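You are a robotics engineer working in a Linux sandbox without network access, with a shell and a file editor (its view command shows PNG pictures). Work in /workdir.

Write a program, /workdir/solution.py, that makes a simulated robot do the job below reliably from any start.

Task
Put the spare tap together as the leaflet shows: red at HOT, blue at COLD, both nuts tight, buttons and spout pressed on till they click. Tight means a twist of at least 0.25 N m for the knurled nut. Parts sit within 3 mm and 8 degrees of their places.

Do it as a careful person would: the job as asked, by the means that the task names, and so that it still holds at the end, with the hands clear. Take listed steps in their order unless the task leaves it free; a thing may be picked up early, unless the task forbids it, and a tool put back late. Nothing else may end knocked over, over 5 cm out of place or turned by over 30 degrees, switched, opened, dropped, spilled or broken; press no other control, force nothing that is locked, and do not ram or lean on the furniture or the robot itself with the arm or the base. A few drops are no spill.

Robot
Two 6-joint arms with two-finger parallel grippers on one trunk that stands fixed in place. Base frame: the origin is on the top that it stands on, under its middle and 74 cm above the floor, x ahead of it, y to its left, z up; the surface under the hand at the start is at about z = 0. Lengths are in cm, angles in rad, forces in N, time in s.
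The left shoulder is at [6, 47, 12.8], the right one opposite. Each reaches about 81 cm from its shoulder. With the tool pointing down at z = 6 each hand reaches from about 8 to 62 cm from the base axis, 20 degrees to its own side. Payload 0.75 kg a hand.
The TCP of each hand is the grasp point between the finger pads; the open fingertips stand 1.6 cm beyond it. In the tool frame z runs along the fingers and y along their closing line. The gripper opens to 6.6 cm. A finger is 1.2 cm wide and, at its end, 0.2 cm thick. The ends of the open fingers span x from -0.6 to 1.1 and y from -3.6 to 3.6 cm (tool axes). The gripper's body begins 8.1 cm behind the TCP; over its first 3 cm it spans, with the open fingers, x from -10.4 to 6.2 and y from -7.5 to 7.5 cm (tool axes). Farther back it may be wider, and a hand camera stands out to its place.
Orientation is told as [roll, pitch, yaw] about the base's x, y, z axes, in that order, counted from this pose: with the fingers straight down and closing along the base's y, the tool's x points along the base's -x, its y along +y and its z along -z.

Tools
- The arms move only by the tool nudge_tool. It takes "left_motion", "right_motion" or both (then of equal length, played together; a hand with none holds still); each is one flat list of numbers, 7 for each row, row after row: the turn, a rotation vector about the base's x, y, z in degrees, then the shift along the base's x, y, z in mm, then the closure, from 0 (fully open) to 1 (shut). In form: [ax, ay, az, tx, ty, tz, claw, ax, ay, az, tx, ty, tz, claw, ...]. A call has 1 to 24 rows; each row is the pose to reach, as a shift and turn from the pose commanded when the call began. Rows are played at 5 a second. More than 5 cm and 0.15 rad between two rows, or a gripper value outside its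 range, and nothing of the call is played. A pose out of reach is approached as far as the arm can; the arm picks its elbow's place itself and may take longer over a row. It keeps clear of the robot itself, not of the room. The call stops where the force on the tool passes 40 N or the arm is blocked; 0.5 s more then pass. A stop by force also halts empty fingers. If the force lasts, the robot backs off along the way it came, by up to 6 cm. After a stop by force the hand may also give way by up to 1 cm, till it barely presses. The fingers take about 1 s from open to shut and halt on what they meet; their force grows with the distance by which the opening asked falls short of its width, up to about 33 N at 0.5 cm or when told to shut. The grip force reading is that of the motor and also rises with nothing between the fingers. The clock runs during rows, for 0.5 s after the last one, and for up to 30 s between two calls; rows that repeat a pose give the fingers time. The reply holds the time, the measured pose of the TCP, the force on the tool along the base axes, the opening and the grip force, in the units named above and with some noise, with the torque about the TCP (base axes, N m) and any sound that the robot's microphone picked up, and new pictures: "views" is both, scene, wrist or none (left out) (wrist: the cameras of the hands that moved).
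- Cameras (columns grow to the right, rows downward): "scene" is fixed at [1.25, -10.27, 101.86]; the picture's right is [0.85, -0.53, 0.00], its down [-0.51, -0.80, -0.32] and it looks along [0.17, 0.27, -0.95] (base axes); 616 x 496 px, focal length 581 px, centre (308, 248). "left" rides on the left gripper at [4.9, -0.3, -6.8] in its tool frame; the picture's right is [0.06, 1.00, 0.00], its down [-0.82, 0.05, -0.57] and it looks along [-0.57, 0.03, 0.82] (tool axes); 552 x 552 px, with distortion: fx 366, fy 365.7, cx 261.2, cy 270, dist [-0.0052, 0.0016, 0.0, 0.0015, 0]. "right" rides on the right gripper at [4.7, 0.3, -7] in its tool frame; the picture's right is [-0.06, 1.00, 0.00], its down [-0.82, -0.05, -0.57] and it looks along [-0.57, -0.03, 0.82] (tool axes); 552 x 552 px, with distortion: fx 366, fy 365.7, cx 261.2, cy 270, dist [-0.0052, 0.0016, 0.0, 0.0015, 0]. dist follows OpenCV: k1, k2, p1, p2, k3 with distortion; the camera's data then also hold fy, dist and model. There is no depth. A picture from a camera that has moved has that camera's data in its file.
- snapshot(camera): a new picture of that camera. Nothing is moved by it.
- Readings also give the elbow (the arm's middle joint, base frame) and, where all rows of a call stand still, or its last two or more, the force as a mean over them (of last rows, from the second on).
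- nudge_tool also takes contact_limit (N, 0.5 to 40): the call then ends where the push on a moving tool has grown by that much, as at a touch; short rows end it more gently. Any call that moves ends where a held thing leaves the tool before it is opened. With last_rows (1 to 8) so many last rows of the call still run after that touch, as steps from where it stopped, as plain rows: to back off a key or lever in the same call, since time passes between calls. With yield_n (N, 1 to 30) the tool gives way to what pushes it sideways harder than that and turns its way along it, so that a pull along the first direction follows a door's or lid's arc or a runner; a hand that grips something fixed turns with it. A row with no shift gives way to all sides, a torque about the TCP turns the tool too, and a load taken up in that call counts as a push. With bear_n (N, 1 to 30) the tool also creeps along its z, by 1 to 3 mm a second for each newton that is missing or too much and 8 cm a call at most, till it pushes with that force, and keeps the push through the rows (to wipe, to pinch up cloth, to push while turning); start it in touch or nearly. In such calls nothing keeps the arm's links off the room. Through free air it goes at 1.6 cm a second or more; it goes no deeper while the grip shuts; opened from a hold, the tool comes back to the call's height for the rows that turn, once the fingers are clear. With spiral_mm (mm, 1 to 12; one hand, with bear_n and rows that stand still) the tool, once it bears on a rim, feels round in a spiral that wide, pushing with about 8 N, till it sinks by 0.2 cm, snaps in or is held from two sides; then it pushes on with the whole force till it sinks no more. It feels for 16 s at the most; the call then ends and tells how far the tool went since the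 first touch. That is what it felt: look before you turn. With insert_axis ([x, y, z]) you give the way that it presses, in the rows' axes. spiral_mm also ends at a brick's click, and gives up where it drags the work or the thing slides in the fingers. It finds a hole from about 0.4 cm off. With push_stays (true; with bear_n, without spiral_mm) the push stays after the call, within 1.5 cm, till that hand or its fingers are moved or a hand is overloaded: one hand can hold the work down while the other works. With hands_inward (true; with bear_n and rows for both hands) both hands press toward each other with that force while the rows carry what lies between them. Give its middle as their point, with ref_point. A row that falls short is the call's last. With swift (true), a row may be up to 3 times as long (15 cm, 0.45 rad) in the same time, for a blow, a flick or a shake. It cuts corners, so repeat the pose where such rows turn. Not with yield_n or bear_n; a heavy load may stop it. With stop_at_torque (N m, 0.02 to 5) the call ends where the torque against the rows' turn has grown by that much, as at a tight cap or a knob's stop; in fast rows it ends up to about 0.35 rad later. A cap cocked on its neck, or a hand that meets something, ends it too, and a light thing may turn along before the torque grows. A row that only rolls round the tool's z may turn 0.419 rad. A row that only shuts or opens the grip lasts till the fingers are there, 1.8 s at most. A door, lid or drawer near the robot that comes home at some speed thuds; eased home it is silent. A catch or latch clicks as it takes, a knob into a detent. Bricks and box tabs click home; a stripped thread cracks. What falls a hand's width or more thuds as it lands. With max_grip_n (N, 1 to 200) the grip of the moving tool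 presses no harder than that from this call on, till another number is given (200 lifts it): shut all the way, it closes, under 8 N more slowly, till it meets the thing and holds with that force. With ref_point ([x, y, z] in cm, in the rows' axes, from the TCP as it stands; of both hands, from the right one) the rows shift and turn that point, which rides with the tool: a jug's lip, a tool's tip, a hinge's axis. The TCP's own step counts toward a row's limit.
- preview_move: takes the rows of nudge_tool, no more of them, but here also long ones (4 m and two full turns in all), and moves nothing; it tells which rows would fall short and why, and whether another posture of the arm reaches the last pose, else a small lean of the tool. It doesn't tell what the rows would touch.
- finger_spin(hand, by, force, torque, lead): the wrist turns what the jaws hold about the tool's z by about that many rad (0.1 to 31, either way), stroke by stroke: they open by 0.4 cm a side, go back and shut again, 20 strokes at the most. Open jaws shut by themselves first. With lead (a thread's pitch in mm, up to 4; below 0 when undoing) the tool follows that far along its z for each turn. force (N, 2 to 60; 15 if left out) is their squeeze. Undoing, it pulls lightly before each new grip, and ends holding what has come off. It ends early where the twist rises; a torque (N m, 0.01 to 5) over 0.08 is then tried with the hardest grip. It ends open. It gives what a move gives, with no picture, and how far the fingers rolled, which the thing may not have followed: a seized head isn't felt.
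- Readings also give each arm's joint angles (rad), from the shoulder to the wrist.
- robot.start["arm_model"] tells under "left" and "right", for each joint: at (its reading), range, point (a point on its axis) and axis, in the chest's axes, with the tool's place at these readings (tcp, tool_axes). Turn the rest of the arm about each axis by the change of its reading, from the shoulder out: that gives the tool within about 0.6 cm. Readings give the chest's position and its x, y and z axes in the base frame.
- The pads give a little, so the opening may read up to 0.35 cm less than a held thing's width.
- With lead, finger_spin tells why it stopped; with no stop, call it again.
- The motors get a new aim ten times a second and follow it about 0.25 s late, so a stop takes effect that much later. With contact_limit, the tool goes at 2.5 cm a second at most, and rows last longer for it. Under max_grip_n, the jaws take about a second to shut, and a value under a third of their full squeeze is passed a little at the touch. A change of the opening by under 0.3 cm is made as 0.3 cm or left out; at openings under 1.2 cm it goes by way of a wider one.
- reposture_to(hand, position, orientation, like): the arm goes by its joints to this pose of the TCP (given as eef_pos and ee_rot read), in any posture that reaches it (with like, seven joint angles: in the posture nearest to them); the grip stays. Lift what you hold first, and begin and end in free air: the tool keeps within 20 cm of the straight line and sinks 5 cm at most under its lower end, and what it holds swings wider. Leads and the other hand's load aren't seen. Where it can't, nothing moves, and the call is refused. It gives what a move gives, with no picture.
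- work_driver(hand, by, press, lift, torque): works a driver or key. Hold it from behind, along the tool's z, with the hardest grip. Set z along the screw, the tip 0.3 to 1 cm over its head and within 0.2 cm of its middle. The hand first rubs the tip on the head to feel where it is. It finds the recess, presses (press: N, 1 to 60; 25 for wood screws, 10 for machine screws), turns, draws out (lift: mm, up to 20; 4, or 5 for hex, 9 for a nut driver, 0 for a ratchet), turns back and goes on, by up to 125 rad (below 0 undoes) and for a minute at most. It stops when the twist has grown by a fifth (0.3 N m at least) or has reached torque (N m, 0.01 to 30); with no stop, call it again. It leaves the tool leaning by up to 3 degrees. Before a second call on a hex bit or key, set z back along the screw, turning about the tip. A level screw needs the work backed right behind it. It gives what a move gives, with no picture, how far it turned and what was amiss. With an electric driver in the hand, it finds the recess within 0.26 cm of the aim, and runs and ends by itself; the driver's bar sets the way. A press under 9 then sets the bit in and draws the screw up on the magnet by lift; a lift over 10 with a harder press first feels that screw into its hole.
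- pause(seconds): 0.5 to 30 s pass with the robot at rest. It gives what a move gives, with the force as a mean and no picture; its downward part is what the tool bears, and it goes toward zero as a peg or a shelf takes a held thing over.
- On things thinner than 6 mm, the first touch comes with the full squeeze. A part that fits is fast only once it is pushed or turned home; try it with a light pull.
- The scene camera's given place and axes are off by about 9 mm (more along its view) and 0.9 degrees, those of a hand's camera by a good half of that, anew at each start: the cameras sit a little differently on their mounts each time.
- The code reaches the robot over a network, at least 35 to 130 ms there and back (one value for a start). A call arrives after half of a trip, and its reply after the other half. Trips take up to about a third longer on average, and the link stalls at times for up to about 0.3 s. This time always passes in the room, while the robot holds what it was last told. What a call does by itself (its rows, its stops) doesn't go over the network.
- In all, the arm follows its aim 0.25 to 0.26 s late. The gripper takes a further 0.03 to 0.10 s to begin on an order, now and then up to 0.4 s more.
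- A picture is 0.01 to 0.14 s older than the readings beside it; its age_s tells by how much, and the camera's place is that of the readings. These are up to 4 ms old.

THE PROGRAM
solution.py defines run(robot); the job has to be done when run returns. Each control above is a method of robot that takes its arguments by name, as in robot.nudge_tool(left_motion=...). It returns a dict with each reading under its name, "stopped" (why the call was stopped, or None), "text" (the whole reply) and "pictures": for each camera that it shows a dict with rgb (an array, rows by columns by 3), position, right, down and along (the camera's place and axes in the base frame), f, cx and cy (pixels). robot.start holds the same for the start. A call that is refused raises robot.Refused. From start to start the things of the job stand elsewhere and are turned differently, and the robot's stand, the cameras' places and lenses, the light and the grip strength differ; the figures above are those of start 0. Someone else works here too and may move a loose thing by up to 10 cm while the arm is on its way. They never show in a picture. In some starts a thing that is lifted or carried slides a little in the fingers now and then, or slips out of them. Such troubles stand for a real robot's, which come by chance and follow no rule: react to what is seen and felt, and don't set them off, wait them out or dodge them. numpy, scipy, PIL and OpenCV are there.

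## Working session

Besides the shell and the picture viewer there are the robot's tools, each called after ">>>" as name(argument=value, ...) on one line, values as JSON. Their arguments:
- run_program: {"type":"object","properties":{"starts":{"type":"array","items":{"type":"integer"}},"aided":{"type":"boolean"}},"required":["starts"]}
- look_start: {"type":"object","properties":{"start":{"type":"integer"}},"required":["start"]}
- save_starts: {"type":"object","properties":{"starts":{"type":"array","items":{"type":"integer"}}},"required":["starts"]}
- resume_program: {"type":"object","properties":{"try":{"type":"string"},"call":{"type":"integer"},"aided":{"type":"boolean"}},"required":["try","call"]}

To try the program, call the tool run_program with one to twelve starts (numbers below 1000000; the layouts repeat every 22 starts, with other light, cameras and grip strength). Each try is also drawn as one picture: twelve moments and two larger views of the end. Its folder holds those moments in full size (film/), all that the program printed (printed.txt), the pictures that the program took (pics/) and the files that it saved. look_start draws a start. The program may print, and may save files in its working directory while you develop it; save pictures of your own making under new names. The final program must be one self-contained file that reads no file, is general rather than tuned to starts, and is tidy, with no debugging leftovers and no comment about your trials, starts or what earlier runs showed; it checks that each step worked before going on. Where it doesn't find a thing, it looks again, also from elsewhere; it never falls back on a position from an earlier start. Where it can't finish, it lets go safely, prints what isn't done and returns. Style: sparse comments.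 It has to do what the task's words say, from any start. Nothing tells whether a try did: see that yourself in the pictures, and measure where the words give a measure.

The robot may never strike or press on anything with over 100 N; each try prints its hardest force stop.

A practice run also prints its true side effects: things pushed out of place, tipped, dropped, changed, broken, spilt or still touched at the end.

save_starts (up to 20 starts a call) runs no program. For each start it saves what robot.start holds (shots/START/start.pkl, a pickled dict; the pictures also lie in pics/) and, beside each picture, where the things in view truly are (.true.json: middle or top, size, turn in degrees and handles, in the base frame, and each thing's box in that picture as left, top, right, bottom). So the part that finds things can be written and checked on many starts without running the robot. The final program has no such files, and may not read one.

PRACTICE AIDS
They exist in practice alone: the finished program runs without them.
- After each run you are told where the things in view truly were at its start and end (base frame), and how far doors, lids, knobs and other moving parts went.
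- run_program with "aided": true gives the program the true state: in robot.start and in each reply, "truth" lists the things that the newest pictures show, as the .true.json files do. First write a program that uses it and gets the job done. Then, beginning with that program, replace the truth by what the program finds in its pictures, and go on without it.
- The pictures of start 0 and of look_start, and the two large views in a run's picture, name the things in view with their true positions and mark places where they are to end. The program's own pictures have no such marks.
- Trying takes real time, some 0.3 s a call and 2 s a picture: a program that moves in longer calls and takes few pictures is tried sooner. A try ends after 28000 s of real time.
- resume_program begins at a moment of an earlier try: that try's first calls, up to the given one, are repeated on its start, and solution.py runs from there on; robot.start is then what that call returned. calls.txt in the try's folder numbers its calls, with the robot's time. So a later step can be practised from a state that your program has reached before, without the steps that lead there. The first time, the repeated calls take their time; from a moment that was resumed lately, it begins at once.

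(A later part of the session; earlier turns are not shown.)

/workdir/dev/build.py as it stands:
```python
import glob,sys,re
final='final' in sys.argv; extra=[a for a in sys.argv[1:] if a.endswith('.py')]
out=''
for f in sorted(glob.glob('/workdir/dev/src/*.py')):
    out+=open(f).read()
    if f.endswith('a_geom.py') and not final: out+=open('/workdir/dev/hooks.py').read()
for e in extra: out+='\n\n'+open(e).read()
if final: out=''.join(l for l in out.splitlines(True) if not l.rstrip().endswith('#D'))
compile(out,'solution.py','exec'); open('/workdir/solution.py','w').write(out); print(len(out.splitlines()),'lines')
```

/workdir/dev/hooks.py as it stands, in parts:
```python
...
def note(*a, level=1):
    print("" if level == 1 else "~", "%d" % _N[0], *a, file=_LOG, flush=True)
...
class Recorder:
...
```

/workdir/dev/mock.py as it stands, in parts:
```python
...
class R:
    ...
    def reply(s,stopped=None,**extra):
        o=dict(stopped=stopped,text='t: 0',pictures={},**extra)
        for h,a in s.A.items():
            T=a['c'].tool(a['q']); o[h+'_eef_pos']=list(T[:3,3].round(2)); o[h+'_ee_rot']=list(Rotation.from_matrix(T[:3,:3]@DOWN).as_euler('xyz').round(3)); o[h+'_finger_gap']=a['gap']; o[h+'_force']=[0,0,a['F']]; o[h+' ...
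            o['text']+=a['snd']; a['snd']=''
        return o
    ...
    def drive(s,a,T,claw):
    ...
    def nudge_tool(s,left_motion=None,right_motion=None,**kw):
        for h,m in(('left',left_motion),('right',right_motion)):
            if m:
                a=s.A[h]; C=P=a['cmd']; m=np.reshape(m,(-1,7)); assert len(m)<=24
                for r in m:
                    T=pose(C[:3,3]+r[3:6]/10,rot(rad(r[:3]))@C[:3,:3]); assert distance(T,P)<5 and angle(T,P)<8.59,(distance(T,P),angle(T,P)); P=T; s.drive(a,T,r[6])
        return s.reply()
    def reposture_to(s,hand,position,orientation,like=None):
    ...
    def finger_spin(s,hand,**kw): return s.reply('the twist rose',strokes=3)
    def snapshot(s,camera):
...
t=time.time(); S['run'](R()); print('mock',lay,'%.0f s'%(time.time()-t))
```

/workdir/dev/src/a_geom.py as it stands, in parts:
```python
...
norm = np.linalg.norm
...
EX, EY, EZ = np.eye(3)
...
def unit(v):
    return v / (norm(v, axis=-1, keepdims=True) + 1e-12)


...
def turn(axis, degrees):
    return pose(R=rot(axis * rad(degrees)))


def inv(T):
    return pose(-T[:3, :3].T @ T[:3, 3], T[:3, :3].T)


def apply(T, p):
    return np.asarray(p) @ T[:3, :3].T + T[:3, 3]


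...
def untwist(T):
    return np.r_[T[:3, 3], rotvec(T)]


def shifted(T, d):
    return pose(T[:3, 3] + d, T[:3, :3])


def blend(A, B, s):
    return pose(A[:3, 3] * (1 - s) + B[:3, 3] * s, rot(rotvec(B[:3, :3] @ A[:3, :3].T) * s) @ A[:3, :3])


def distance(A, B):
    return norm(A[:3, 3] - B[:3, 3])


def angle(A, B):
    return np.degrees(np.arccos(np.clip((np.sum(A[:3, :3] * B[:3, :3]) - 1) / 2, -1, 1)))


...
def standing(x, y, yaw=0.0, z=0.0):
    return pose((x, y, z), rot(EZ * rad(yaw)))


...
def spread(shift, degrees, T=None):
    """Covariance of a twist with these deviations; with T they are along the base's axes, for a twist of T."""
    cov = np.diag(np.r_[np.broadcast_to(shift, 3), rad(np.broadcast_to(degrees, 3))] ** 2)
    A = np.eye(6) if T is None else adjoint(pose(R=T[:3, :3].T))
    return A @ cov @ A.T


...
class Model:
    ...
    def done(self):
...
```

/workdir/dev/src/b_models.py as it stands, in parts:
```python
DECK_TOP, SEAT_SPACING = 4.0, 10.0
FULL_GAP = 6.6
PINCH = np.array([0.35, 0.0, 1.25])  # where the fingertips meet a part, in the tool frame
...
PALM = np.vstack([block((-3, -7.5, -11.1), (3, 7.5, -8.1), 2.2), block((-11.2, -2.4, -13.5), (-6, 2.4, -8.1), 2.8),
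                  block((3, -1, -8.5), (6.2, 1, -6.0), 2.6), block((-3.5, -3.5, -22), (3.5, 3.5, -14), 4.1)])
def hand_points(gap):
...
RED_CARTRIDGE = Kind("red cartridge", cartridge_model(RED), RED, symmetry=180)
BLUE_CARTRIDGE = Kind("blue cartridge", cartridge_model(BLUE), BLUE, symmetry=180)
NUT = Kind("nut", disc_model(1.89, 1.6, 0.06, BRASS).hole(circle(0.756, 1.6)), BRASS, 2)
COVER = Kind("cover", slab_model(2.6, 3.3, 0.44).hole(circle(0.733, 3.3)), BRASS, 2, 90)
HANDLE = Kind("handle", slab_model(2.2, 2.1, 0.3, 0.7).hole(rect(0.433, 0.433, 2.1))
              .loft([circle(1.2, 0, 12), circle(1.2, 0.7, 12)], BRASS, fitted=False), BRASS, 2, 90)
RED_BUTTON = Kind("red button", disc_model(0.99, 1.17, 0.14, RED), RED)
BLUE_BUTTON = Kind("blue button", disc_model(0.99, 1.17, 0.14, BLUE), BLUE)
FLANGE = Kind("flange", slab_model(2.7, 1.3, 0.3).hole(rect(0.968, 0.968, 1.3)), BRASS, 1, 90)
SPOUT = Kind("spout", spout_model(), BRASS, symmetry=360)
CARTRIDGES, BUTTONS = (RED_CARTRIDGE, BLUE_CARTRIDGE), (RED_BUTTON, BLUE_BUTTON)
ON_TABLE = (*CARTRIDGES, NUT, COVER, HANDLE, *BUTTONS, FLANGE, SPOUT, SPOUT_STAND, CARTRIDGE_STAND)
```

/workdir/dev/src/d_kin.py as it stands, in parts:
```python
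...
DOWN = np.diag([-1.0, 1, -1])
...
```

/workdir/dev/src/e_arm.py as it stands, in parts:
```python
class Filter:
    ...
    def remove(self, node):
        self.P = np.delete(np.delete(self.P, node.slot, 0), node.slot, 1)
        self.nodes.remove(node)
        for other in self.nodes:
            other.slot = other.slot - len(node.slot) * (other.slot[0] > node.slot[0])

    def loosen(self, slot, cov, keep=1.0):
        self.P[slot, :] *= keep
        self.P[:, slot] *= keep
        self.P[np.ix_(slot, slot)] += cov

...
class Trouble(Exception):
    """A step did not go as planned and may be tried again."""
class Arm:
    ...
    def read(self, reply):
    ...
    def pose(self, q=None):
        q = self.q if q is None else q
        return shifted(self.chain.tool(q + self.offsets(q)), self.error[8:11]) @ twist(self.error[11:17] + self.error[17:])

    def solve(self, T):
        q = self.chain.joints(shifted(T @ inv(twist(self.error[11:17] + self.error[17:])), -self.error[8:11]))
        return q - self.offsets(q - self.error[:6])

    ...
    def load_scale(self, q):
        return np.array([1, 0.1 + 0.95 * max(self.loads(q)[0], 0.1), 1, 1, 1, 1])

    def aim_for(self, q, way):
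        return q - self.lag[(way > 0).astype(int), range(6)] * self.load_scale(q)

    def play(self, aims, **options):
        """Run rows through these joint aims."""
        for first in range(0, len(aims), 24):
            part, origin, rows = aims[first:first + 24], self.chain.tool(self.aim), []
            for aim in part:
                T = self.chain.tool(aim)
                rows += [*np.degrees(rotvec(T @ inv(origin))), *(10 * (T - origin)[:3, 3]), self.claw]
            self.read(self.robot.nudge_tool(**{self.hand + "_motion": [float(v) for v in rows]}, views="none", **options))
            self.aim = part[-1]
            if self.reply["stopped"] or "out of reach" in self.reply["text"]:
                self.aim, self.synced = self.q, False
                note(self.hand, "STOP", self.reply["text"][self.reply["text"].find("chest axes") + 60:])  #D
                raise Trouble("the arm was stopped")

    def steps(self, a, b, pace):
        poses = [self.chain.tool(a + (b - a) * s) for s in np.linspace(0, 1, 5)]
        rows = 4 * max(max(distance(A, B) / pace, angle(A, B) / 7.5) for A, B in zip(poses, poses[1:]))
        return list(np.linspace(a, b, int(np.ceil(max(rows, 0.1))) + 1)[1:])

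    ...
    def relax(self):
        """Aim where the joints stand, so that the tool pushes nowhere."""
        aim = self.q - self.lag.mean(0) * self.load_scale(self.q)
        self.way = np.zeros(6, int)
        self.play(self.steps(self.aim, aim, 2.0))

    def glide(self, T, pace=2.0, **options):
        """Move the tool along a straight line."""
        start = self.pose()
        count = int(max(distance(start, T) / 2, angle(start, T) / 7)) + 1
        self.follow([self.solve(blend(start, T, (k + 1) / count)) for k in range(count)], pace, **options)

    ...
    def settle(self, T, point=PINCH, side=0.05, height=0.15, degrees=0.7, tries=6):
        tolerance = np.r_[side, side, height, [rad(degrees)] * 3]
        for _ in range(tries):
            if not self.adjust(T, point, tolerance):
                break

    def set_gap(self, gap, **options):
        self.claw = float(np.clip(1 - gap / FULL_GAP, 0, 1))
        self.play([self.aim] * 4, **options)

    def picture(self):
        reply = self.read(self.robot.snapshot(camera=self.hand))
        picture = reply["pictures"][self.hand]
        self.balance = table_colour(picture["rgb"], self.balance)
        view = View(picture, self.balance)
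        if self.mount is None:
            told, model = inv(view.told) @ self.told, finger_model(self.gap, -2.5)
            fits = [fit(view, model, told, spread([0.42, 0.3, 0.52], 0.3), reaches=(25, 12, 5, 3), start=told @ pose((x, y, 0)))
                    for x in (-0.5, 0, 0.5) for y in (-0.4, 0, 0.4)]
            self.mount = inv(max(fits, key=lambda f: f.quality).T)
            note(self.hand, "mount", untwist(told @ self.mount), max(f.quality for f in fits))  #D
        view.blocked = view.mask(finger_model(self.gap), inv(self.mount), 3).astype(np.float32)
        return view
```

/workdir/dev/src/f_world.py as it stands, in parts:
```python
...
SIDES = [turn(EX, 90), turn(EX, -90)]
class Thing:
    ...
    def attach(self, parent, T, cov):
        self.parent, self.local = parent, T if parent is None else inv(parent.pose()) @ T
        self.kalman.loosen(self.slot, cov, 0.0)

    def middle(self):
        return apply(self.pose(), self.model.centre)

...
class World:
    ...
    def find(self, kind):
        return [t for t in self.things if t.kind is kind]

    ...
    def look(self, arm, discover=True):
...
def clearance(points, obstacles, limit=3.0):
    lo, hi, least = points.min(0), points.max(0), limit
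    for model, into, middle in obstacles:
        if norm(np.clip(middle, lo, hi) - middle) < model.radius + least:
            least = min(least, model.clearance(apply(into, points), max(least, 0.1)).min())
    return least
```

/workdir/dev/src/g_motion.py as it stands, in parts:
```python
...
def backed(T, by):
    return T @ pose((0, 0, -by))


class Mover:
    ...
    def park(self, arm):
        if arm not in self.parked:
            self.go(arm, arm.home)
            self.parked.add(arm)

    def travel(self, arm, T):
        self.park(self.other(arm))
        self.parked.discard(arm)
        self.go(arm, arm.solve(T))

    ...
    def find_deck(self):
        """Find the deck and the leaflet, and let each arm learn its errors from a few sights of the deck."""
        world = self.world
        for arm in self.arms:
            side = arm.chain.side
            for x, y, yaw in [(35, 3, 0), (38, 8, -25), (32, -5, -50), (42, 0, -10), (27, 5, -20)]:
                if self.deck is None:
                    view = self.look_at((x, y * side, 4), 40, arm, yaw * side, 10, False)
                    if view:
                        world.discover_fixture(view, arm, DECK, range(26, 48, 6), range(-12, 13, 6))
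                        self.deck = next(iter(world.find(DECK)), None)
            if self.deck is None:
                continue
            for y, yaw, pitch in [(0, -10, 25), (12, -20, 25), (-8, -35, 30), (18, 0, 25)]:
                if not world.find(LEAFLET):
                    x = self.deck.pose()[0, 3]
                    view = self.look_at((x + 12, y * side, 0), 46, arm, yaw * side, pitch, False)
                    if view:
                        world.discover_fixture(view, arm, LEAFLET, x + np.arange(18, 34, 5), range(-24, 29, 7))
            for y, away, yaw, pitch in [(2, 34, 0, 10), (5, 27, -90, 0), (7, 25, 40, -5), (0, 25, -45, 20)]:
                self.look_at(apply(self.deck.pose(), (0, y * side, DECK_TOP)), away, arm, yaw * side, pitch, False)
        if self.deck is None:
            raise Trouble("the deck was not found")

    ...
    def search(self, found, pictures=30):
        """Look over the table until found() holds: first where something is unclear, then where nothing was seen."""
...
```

```bash
cd /workdir; python - <<'E'
s=open('dev/src/e_arm.py').read()
s=s.replace('''    def play(self, aims, **options):''','''    def play(self, aims, views="none", **options):''').replace('views="none", **options))','views=views, **options))')
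s=s.replace('''        reply = self.read(self.robot.snapshot(camera=self.hand))
        picture = reply["pictures"][self.hand]
''','''        self.play([self.aim], views="wrist")
        picture = self.reply["pictures"].get(self.hand) or self.robot.snapshot(camera=self.hand)["pictures"][self.hand]
''')
s=s.replace('''    def set_gap(''','''    def lower(self, T, push, beyond=0.0, step=0.4):
        """Go down to T and a little beyond, till the push has grown by so much. Returns the height still left."""
        start = self.pose()
        depth, change = start[2, 3] - T[2, 3], self.solve(T) - self.q
        moving = np.abs(change) > 0.004
        moving[1] = True
        change[1] = max(change[1], 1e-3)
        resting = self.q - self.lag.mean(0) * self.load_scale(self.q)
        free = self.force[2] if self.way[1] > 0 else 5.0
        self.way = (np.sign(change) * moving).astype(int)
        gone, clicked = 0.0, False
        while gone < depth + beyond - 0.01:
            pushing = self.force[2] - free > 3
            gone = min(gone + (0.25 if pushing else step), depth + beyond)
            goal = shifted(blend(start, T, np.clip(gone / max(depth, 0.01), 0, 1)), -EZ * max(gone - depth, 0))
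            aim = np.where(moving, self.aim_for(self.solve(goal), self.way), resting)
            self.play(self.steps(self.aim, aim, 0.6) + [aim])
            clicked |= "click" in self.reply["text"]
            note(self.hand, "lower %.2f of %.2f" % (gone, depth), (self.pose() - T)[:3, 3], "F", self.force, "gap", self.gap, level=2)  #D
            if self.force[2] - free > push:
                break
        self.clicked = clicked
        return self.pose()[2, 3] - T[2, 3]

    def set_gap(''')
open('dev/src/e_arm.py','w').write(s)
s=open('dev/mock.py').read()
s=s.replace('''s.drive(a,T,r[6])
        return s.reply()''','''s.drive(a,T,r[6])
        return s.snapshot('left' if left_motion else 'right') if kw.get('views')=='wrist' else s.reply()''')
open('dev/mock.py','w').write(s)
E
cat > dev/src/h_plan.py <<'E'


# ---------------------------------------------------------------- planning

# Height of each part's foot when it is home, and when it first meets what is already on the deck.
LEVEL = {RED_CARTRIDGE: 4.5, BLUE_CARTRIDGE: 4.5, NUT: 5.0, COVER: 4.0, HANDLE: 7.57,
         RED_BUTTON: 9.7, BLUE_BUTTON: 9.7, FLANGE: 4.0, SPOUT: 5.3}
ENTRY = {RED_CARTRIDGE: 6.25, BLUE_CARTRIDGE: 6.25, NUT: 10.75, COVER: 10.75, HANDLE: 10.75,
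         RED_BUTTON: 10.75, BLUE_BUTTON: 10.75, FLANGE: 7.7, SPOUT: 7.7}


class Grip:
    """A pose of the tool in a part's frame. The fingers close along the part's y, turned by the yaw."""

    def __init__(self, point, width, yaw, lean, cost):
        self.T = pose(point) @ turn(EZ, yaw) @ pose(R=DOWN) @ turn(EY, lean) @ pose(-PINCH)
        self.width, self.lean, self.cost = width, lean, cost
        self.opening = min(width + 1.5, FULL_GAP)


def grips_of(kind):
    leans = (0, -8, 8, -16, 16, -26, 26)
    if kind is SPOUT:
        grips = [Grip((-0.8, 0, 8.2), 4.04, yaw, lean, 0.03 * abs(lean)) for yaw in (0, 180) for lean in (*leans, -38, 38)]
        grips += [Grip((0, 0, 4.6), 4.04, yaw, lean, 0) for yaw in (90, 270) for lean in (-90, 90)]
        return grips + [Grip((0, 0, 9.45), 4.34, yaw, lean, 2) for yaw in (90, 270) for lean in (-50, 50)]
    height, width = {NUT: (0.8, 3.9), COVER: (1.9, 5.2), HANDLE: (1.3, 4.4), FLANGE: (0.72, 5.4),
                     RED_BUTTON: (0.72, 2.0), BLUE_BUTTON: (0.72, 2.0)}.get(kind, (4.0, 0.76))
    return [Grip((0, 0, height), width, yaw, lean, (lean / 14) ** 2 + (lean != 0))
            for yaw in range(0, 360, 90 if kind.symmetry else 30) for lean in leans]


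GRIPS = {kind: grips_of(kind) for kind in LEVEL}


def variants(kind, T):
    """The poses in which a part looks the same."""
    return [T @ turn(EZ, yaw) for yaw in range(0, 360, kind.symmetry or 30)]


class Planner:
    """Chooses the arm and the grip for a part, and a stop on the table where no one grip serves at both ends."""

    def __init__(self, mover, thing, shunned=()):
        self.arms, self.thing, self.kind = mover.arms, thing, thing.kind
        self.obstacles, self.shunned = mover.world.obstacles([thing]), shunned
        self.known, self.clouds = {}, {}

    def strain(self, arm, T, grip, rise=0.0):
        """What it costs to have the tool at T and to get there; infinite where it cannot be done."""
        key = (arm, grip.opening, rise, *np.round(T[:3].ravel(), 2) + 0.0)
        if key not in self.known:
            self.known[key] = self._strain(arm, T, grip, rise)
        return self.known[key]

    def _strain(self, arm, T, grip, rise):
        if T[2, 2] > -0.2:
            return np.inf
        way = [T, shifted(T, EZ * rise)] if rise else [T, backed(T, 2), backed(T, 4.5)]
        slack = min(arm.slack(W) for W in (T, way[-1]))
        if slack < 0:
            return np.inf
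        if grip.opening not in self.clouds:
            self.clouds[grip.opening] = hand_points(grip.opening)[:-len(PALM)]
        room = np.inf
        for W in way:
            fingers, palm = apply(W, self.clouds[grip.opening]), apply(W, PALM)
            room = min(room, clearance(fingers, self.obstacles), clearance(palm, self.obstacles) - 0.7, palm[:, 2].min() - 0.7)
            if room < 0.12 or fingers[:, 2].min() < 0.1:
                return np.inf
        shunned = sum(a is arm and distance(T, S) < 1.5 and angle(T, S) < 12 for a, S in self.shunned)
        return 3 * np.exp(-slack / 0.12) + 5 * np.exp(-room / 0.3) + 0.1 * abs(arm.solve(T)[5]) + 6 * shunned

    def holds(self, O, options):
        """Those (cost, arm, grip, ...) that also work with the part at O, the cheapest first."""
        costed = [(cost + self.strain(arm, O @ grip.T, grip), arm, grip, *rest) for cost, arm, grip, *rest in options]
        return sorted((o for o in costed if o[0] < np.inf), key=lambda o: o[0])

    def puts(self, goal, options):
        out, rise = [], ENTRY[self.kind] - LEVEL[self.kind] + 1.2
        for cost, arm, grip in options:
            more, end = min(((self.strain(arm, G @ grip.T, grip, rise), G) for G in variants(self.kind, goal)), key=lambda o: o[0])
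            if more < np.inf:
                out.append((cost + more, arm, grip, end))
        return out

    def spots(self, count=7):
        """Free places on the table, those in reach of both arms first."""
        size = self.kind.model.radius if self.kind is SPOUT else self.kind.size
        grid = np.array([(x, y, 0.8) for x in np.arange(9, 48, 1.5) for y in np.arange(-36, 37, 1.5)])
        room = np.min([model.clearance(apply(into, grid), 14) for model, into, _ in self.obstacles], 0) - size
        reach = np.max([norm((grid - arm.chain.shoulder)[:, :2], axis=1) for arm in self.arms], 0)
        merit = np.where(room > 1.5, np.minimum(room, 4.5) - 0.4 * np.maximum(reach - 51, 0), -np.inf)
        chosen = []
        while len(chosen) < count and merit.max() > -np.inf:
            chosen.append(grid[merit.argmax()] * [1, 1, 0])
            merit[norm(grid - chosen[-1], axis=1) < size + 2] = -np.inf
        return chosen

    def stops(self):
        kind = self.kind
        lying = [kind.resting(R) for R in SIDES] if kind is SPOUT else [kind.resting(np.eye(4))]
        for rank, spot in enumerate(self.spots()):
            for rest, yaw in itertools.product(lying, range(0, 90 if kind in CARTRIDGES else kind.symmetry or 1, 15)):
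                yield rank, pose(spot) @ turn(EZ, yaw) @ rest

    def plan(self, goal):
        """The next move as (arm, grip, the part's pose at its end, whether that is the goal)."""
        every = [(grip.cost, arm, grip) for arm in self.arms for grip in GRIPS[self.kind]]
        picks, puts = self.holds(self.thing.pose(), every), self.puts(goal, every)
        best = min(((cost, (arm, grip, end, True)) for cost, arm, grip, end in self.puts(goal, picks)),
                   key=lambda o: o[0], default=(np.inf, None))
        for rank, stop in self.stops() if picks and puts else ():
            detour = 5 + 0.3 * rank
            if detour + picks[0][0] + min(p[0] for p in puts) >= best[0]:
                break
            onward = self.holds(stop, puts)
            for S in variants(self.kind, stop) if onward else ():
                for cost, arm, grip in self.holds(S, picks)[:1]:
                    best = min(best, (detour + cost + onward[0][0], (arm, grip, S, False)), key=lambda o: o[0])
        note("plan", self.kind.name, self.thing.middle(), len(picks), len(puts), "cost %.1f" % best[0], best[1] and (best[1][0].hand, best[1][1].lean, best[1][2][:3, 3], best[1][3]))  #D
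        if best[1] is None:
            raise Trouble("no grip was found for the " + self.kind.name)
        return best[1]
E
cat > dev/src/i_job.py <<'E'


# --------------------------------------------------------------------- job

class Job(Mover):
    def __init__(self, robot):
        super().__init__(robot)
        self.shunned = []

    def home_of(self, kind, side):
        across = 90 if kind in CARTRIDGES else 0
        return self.deck.pose() @ standing(0, side * SEAT_SPACING, across, LEVEL[kind])

    def loose(self, kind):
        return [t for t in self.world.find(kind) if t.parent is None]

    def locate(self, kind, near):
        if not self.search(lambda: self.loose(kind)):
            raise Trouble("the " + kind.name + " was not found")
        return min(self.loose(kind), key=lambda t: norm(t.middle() - near))

    def still_there(self, thing, arm, O):
        """Look at a part that is about to be taken. Returns it, as it may have been found anew."""
        view = self.look(arm)
        for found in self.loose(thing.kind):
            if found.seen_in is view and norm(found.middle() - apply(O, thing.model.centre)) < 0.7:
                ends = [apply(V, thing.model.corners) - apply(O, thing.model.corners) for V in variants(thing.kind, found.pose())]
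                k = np.argmin([np.abs(e).max() for e in ends])
                if np.abs(ends[k]).max() < 0.9:
                    found.attach(None, variants(thing.kind, found.pose())[k], found.play()) if k else None
                    return found
        raise Trouble("the " + thing.kind.name + " is not where it was")

    def pick(self, thing, arm, grip):
        O = thing.pose()
        arm.claw = 1 - max(grip.opening, 4.5) / FULL_GAP
        away = next((d for d in (9, 7.5, 6) if arm.slack(backed(O @ grip.T, d)) > 0), 4.5)
        self.travel(arm, backed(O @ grip.T, away))
        thing = self.still_there(thing, arm, O)
        arm.claw = 1 - grip.opening / FULL_GAP
        top = apply(inv(grip.T), thing.model.corners)[:, 2].min()
        arm.glide(backed(thing.pose() @ grip.T, np.clip(2.2 - top, 2.0, 4.5)))
        thing = self.still_there(thing, arm, O)
        T = thing.pose() @ grip.T
        if Planner(self, thing).strain(arm, T, grip) == np.inf:
            raise Trouble("there is no room to take the " + thing.kind.name)
        arm.settle(backed(T, np.clip(2.0 - top, 1.8, 4.3)), side=0.12, height=0.4, degrees=1.5, tries=3)
        arm.glide(backed(T, 0.35), 1.0)
        arm.settle(T, side=0.06, height=0.08, degrees=1.0, tries=4)
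        note("pick", thing.kind.name, arm.hand, untwist(inv(T) @ arm.pose()) * [10, 10, 10, 57, 57, 57], arm.force)  #D
        seen = inv(arm.pose()) @ thing.pose()
        arm.set_gap(0, rows=7)
        note("gap", arm.gap, arm.reply[arm.hand + "_finger_force"])  #D
        if abs(arm.gap - grip.width + 0.1) > 0.4:
            arm.set_gap(grip.opening)
            arm.glide(backed(arm.pose(), 4.5))
            self.shunned.append((arm, T))
            raise Trouble("the " + thing.kind.name + " was not gripped")
        held = inv(grip.T)
        held[[0, 2], 3] = seen[[0, 2], 3]
        thing.attach(arm, arm.pose() @ held, spread(0.08, 1.5))
        arm.held, arm.grip, arm.held_gap = thing, grip, arm.gap
        arm.glide(shifted(arm.pose(), 1.5 * EZ), 1.0)
        up = shifted(arm.pose(), 3 * EZ)
        arm.glide(up if arm.slack(up) > 0 else backed(arm.pose(), 3))
        return thing

    def check_hold(self, arm):
        thing = arm.held
        if arm.gap < arm.held_gap - 0.45:
            arm.held = None
            self.world.doubts.append(thing.middle())
            self.world.remove(thing)
            raise Trouble("the " + thing.kind.name + " slipped out")

    def look_holding(self, arm):
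        self.check_hold(arm)
        self.world.kalman.loosen(arm.held.slot, spread(0.02, 0.4))
        view = self.look(arm, False)
        note("held", arm.held.seen_in is view, untwist(arm.grip.T @ arm.held.local) * [10, 10, 10, 57, 57, 57], arm.gap)  #D
        return arm.held.seen_in is view

    def tool_for(self, arm, O):
        return O @ inv(arm.held.local)

    def release(self, arm, parent, O, cov):
        thing, arm.held = arm.held, None
        arm.relax()
        arm.set_gap(arm.grip.opening)
        thing.attach(parent, O, cov)

    def withdraw(self, arm, by=4.5):
        arm.glide(backed(arm.pose(), 1.5), 1.0)
        for d in (by, by - 1.5, by - 3):
            if arm.slack(backed(arm.pose(), d)) > 0:
                return arm.glide(backed(arm.pose(), d))

    def set_down(self, arm, O):
        thing = arm.held
        rise = next((h for h in (4, 3, 2) if arm.slack(shifted(self.tool_for(arm, O), h * EZ)) > 0), 1.5)
        self.travel(arm, shifted(self.tool_for(arm, O), rise * EZ))
        self.look_holding(arm)
        arm.glide(shifted(self.tool_for(arm, O), 0.6 * EZ))
        arm.settle(shifted(self.tool_for(arm, O), 0.4 * EZ), side=0.3, degrees=1.0, tries=2)
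        O = shifted(O, (thing.pose() - O)[:3, 3] * [1, 1, 0])
        arm.lower(self.tool_for(arm, O), 3, 0.3, 0.25)
        self.release(arm, None, O, spread([0.2, 0.2, 0.02], [0.3, 0.3, 3], O))
        self.withdraw(arm)
        self.look(arm)

    def bring(self, kind, side):
        """Get a part into a hand that can put it in its place. Returns the arm and the part's pose at home."""
        for _ in range(5):
            goal = self.home_of(kind, side)
            thing = self.locate(kind, goal[:3, 3])
            arm, grip, end, last = Planner(self, thing, self.shunned).plan(goal)
            self.pick(thing, arm, grip)
            if last:
                return arm, inv(self.deck.pose()) @ end
            self.set_down(arm, end)
        raise Trouble("the " + kind.name + " could not be brought into reach")

    def insert(self, arm, home):
        thing = arm.held
        kind, rise = thing.kind, ENTRY[thing.kind] - LEVEL[thing.kind]

        def tool(height):
            return self.tool_for(arm, self.deck.pose() @ home @ pose(height * EZ))

        aside = unit(tool(0)[:3, 0] * [1, 1, 0])
        options = [shifted(tool(rise + h), aside * d) for h, d in ((3, 4), (2, 3), (3, 0), (2, 0))]
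        cloud, obstacles = self.cloud(arm), self.world.obstacles()
        self.travel(arm, next((T for T in options if arm.slack(T) > 0 and self.room(arm, arm.solve(T), cloud, obstacles) > 1.5),
                              tool(rise + 1.2)))
        self.look_holding(arm)
        arm.glide(tool(rise + 1.2))
        arm.glide(tool(rise + 0.5))
        self.look_holding(arm)
        arm.settle(tool(rise + 0.3), thing.local[:3, 3], side=0.035, height=0.15, degrees=0.6, tries=8)
        note("entry", kind.name, untwist(inv(self.deck.pose() @ home) @ thing.pose()) * [10, 10, 10, 57, 57, 57])  #D
        push = 25 if kind in BUTTONS or kind is SPOUT else 7
        left = arm.lower(tool(0), push, 4.0, 0.4)
        note("lowered", kind.name, "left %.2f" % left, untwist(inv(self.deck.pose() @ home) @ thing.pose()) * [10, 10, 10, 57, 57, 57], arm.force)  #D
        self.look_holding(arm)
        self.release(arm, self.deck, self.deck.pose() @ home @ pose(left * EZ), spread([0.06, 0.06, 0.3], 1.5))
        if kind is NUT:
            for _ in range(3):
                arm.read(self.robot.finger_spin(hand=arm.hand, by=31, lead=1.5, torque=0.35))
                note("spun", untwist(inv(self.deck.pose() @ home) @ arm.pose() @ inv(arm.grip.T)) * [10, 10, 10, 57, 57, 57], arm.gap, arm.force)  #D
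                if arm.reply["stopped"]:
                    break
            arm.aim, arm.synced = arm.q, False
            arm.set_gap(arm.grip.opening)
        self.withdraw(arm, 7)
        self.look(arm)
        note("placed", kind.name, thing.seen_in is self.last_view, untwist(inv(home) @ thing.local) * [10, 10, 10, 57, 57, 57])  #D


STEPS = [(RED_CARTRIDGE, 1), (BLUE_CARTRIDGE, -1), (NUT, 1), (NUT, -1), (COVER, 1), (COVER, -1), (HANDLE, 1), (HANDLE, -1),
         (RED_BUTTON, 1), (BLUE_BUTTON, -1), (FLANGE, 0), (SPOUT, 0)]


def run(robot):
    robot = Recorder(robot)  #D
    job = Job(robot)
    job.find_deck()
    job.search(lambda: all(len(job.world.find(k)) >= k.count for k in ON_TABLE))
    for kind, side in STEPS[:int(_os.environ.get("N", open("/workdir/dev/N").read()))]:
        for _ in range(3):
            try:
                job.insert(*job.bring(kind, side))
                break
            except Trouble as trouble:
                note("TROUBLE", trouble)  #D
    for arm in job.arms:
        job.park(arm)
    note("cpu", _time.process_time())  #D
E
sed -i 's/def set_gap(self, gap, \*\*options):/def set_gap(self, gap, rows=4, **options):/; s/self.play(\[self.aim\] \* 4, \*\*options)/self.play([self.aim] * rows, **options)/' dev/src/e_arm.py; echo 12 > dev/N
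python dev/build.py; python dev/mock.py 4 2>&1 | tail -12; grep -v '^~' /tmp/mock4/log.txt | cut -c1-170 | grep -v -e ' new ' -e TEXT | tail -n +6 | head -70
```

```text
1686 lines
mock 4 30 s
 38 pick red cartridge left [ 0.1  -0.11  0.21 -0.13 -0.2   0.05] [0. 0. 0.]
 39 gap 0.719090909090909 0
 43 held True [ 0.08  0.07  0.26  0.2  -0.17  0.2 ] 0.719090909090909
 46 held True [ 0.08  0.08  0.25  0.2  -0.18  0.19] 0.719090909090909
 47 entry red cartridge [-0.14  0.33 21.15  0.16 -0.07  0.02]
 54 lowered red cartridge left -0.00 [ 0.04  0.36 -0.04  0.12 -0.06  0.07] [0.   0.   7.31]
 55 held True [ 0.07  0.08  0.25  0.21 -0.18  0.2 ] 0.719090909090909
 60   no fit red cartridge vis 1.00 bare 0.00 q 0.15 n 2 d 19
 60 placed red cartridge False [ 0.   -0.   -0.04  0.    0.   -0.  ]
 60 plan blue cartridge [19.52 -7.06  3.1 ] 38 32 cost 0.1 ('right', 0, array([34.9 , -9.97,  4.49]), True)
 67 pick blue cartridge right [ 0.38 -0.01  0.21 -0.03 -0.42  0.05] [0. 0. 0.]
 68 gap 0.719090909090909 0
 72 held True [-0.03  0.18  0.19  0.04  0.35  0.06] 0.719090909090909
 75 held True [-0.05  0.19  0.2   0.05  0.41  0.06] 0.719090909090909
 76 entry blue cartridge [-0.14  0.17 20.62  0.08  0.3   0.03]
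 84 lowered blue cartridge left -0.00 [ 0.15 -0.11 -0.04 -0.1   0.08  0.04] [0.   0.   9.43]
 85 held True [-0.04  0.19  0.19  0.04  0.38  0.09] 0.719090909090909
 90   no fit blue cartridge vis 0.98 bare 0.00 q 0.17 n 6 d 18
 90 placed blue cartridge False [-0.   -0.   -0.04  0.   -0.    0.  ]
 90 plan nut [11.22 -3.27  0.8 ] 28 108 cost 1.8 ('left', 8, array([34.91, 10.03,  5.  ]), True)
 93 remove flange [ 11.63 -17.86   0.65]
 97 pick nut left [-0.2  -0.3  -0.25  0.06 -0.17 -0.03] [0. 0. 0.]
 98 gap 3.681818181818182 0
 102 held True [ 0.14  0.39 -0.1   0.01  0.12 -0.  ] 3.681818181818182
 105 held True [ 0.15  0.4  -0.07  0.04  0.11  0.01] 3.681818181818182
 106 entry nut [-0.16  0.12 60.19  0.23  0.22 -0.01]
 120 lowered nut left 1.19 [-0.38 -0.07 11.87  0.05  0.11  0.01] [0.   0.   7.68]
 121   no fit red cartridge vis 0.54 bare 0.00 q 0.00 n 0 d 9
 121 held True [ 0.14  0.43 -0.05  0.07  0.13  0.04] 3.681818181818182
 124 spun [-0.51 -0.54 11.93  0.03 -0.01  0.02] 5.4 [0. 0. 0.]
 128   no fit red cartridge vis 0.51 bare 0.00 q 0.00 n 0 d 20
 128 placed nut True [-0.2  -0.01 12.28  0.21 -0.17 -0.01]
 128 plan nut [ 20.55 -13.18   0.81] 90 108 cost 0.3 ('right', 0, array([35.03, -9.87,  5.  ]), True)
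 132   no fit nut vis 0.62 bare 0.00 q 0.00 n 0 d 34
 137 pick nut right [-0.07  0.2  -0.24  0.17  0.13  0.1 ] [0. 0. 0.]
 138 gap 3.7636363636363637 0
 142 held True [-0.01  0.01 -0.29  0.21  0.06 -1.11] 3.7636363636363637
 145 held True [-0.    0.02 -0.3   0.24  0.05 -1.58] 3.7636363636363637
 146 entry nut [ 0.3  -0.16 60.6  -0.2   0.08  0.01]
 161 lowered nut left 1.18 [ 0.09 -0.03 11.81 -0.08 -0.06  0.15] [0.   0.   9.31]
 162 held True [-0.    0.02 -0.31  0.25  0.07 -1.76] 3.7636363636363637
 165 spun [ 0.92  0.38 12.16 -0.22 -0.39  1.72] 5.4 [0. 0. 0.]
 169   no fit blue cartridge vis 0.54 bare 0.00 q 0.00 n 0 d 19
 169 placed nut True [ 0.41  0.06 12.77 -0.31  0.46 -0.01]
 169 plan cover [42.3  21.52  1.65] 27 36 cost 0.2 ('left', 0, array([35.02, 10.12,  4.  ]), True)
 178 pick cover left [-0.02 -0.33 -0.15 -0.28 -0.33  0.11] [0. 0. 0.]
 179 gap 5.1 0
 183 held True [ 0.25  0.28 -0.07  0.81  0.68 -0.07] 5.1
 186 held True [ 0.39  0.09 -0.    0.44  0.44  0.04] 5.1
 187 entry cover [ 0.14 -0.13 70.48 -0.13 -0.15  0.04]
 207 lowered cover left -0.00 [ 0.13  0.01 -0.05  0.06  0.    0.05] [0.   0.   9.77]
 208 held True [0.43 0.03 0.01 0.34 0.37 0.08] 5.1
 213   no fit red cartridge vis 0.54 bare 0.00 q 0.00 n 0 d 16
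 213 placed cover True [ 0.5  -0.65  0.49 -0.26 -0.08  0.11]
 213 plan cover [42.42 -2.97  1.65] 8 36 cost 0.7 ('right', 0, array([35.03, -9.88,  4.  ]), True)
 217   no fit handle vis 1.00 bare 0.02 q 0.17 n 6 d 42
 217 remove handle [ 12.05 -16.76   1.03]
 221 pick cover right [-0.23  0.13  0.02  0.    0.09 -0.06] [0. 0. 0.]
 222 gap 5.1 0
 226 held True [ 0.32  0.17 -0.06  0.04  0.08 -0.06] 5.1
 229 held True [ 0.33  0.17 -0.06  0.05  0.08 -0.07] 5.1
 230 entry cover [-0.02  0.04 71.05 -0.03 -0.19  0.04]
 250 lowered cover left -0.01 [ 0.23 -0.23 -0.12 -0.01 -0.14  0.11] [0.   0.   9.41]
 251 held True [ 0.33  0.18 -0.06  0.05  0.08 -0.07] 5.1
 256   no fit blue cartridge vis 0.54 bare 0.00 q 0.00 n 0 d 16
 256 placed cover True [-0.09  0.01  0.02  0.03 -0.06  0.11]
 256 plan handle [29.71 29.72  1.05] 28 36 cost 0.3 ('left', 0, array([35.02, 10.12,  7.57]), True)
 263 pick handle left [-0.07  0.03 -0.04  0.14  0.27  0.08] [0. 0. 0.]
 264 gap 4.290909090909092 0
 268 held True [ 0.13 -0.08 -0.12 -0.41 -0.15  0.06] 4.290909090909092
```

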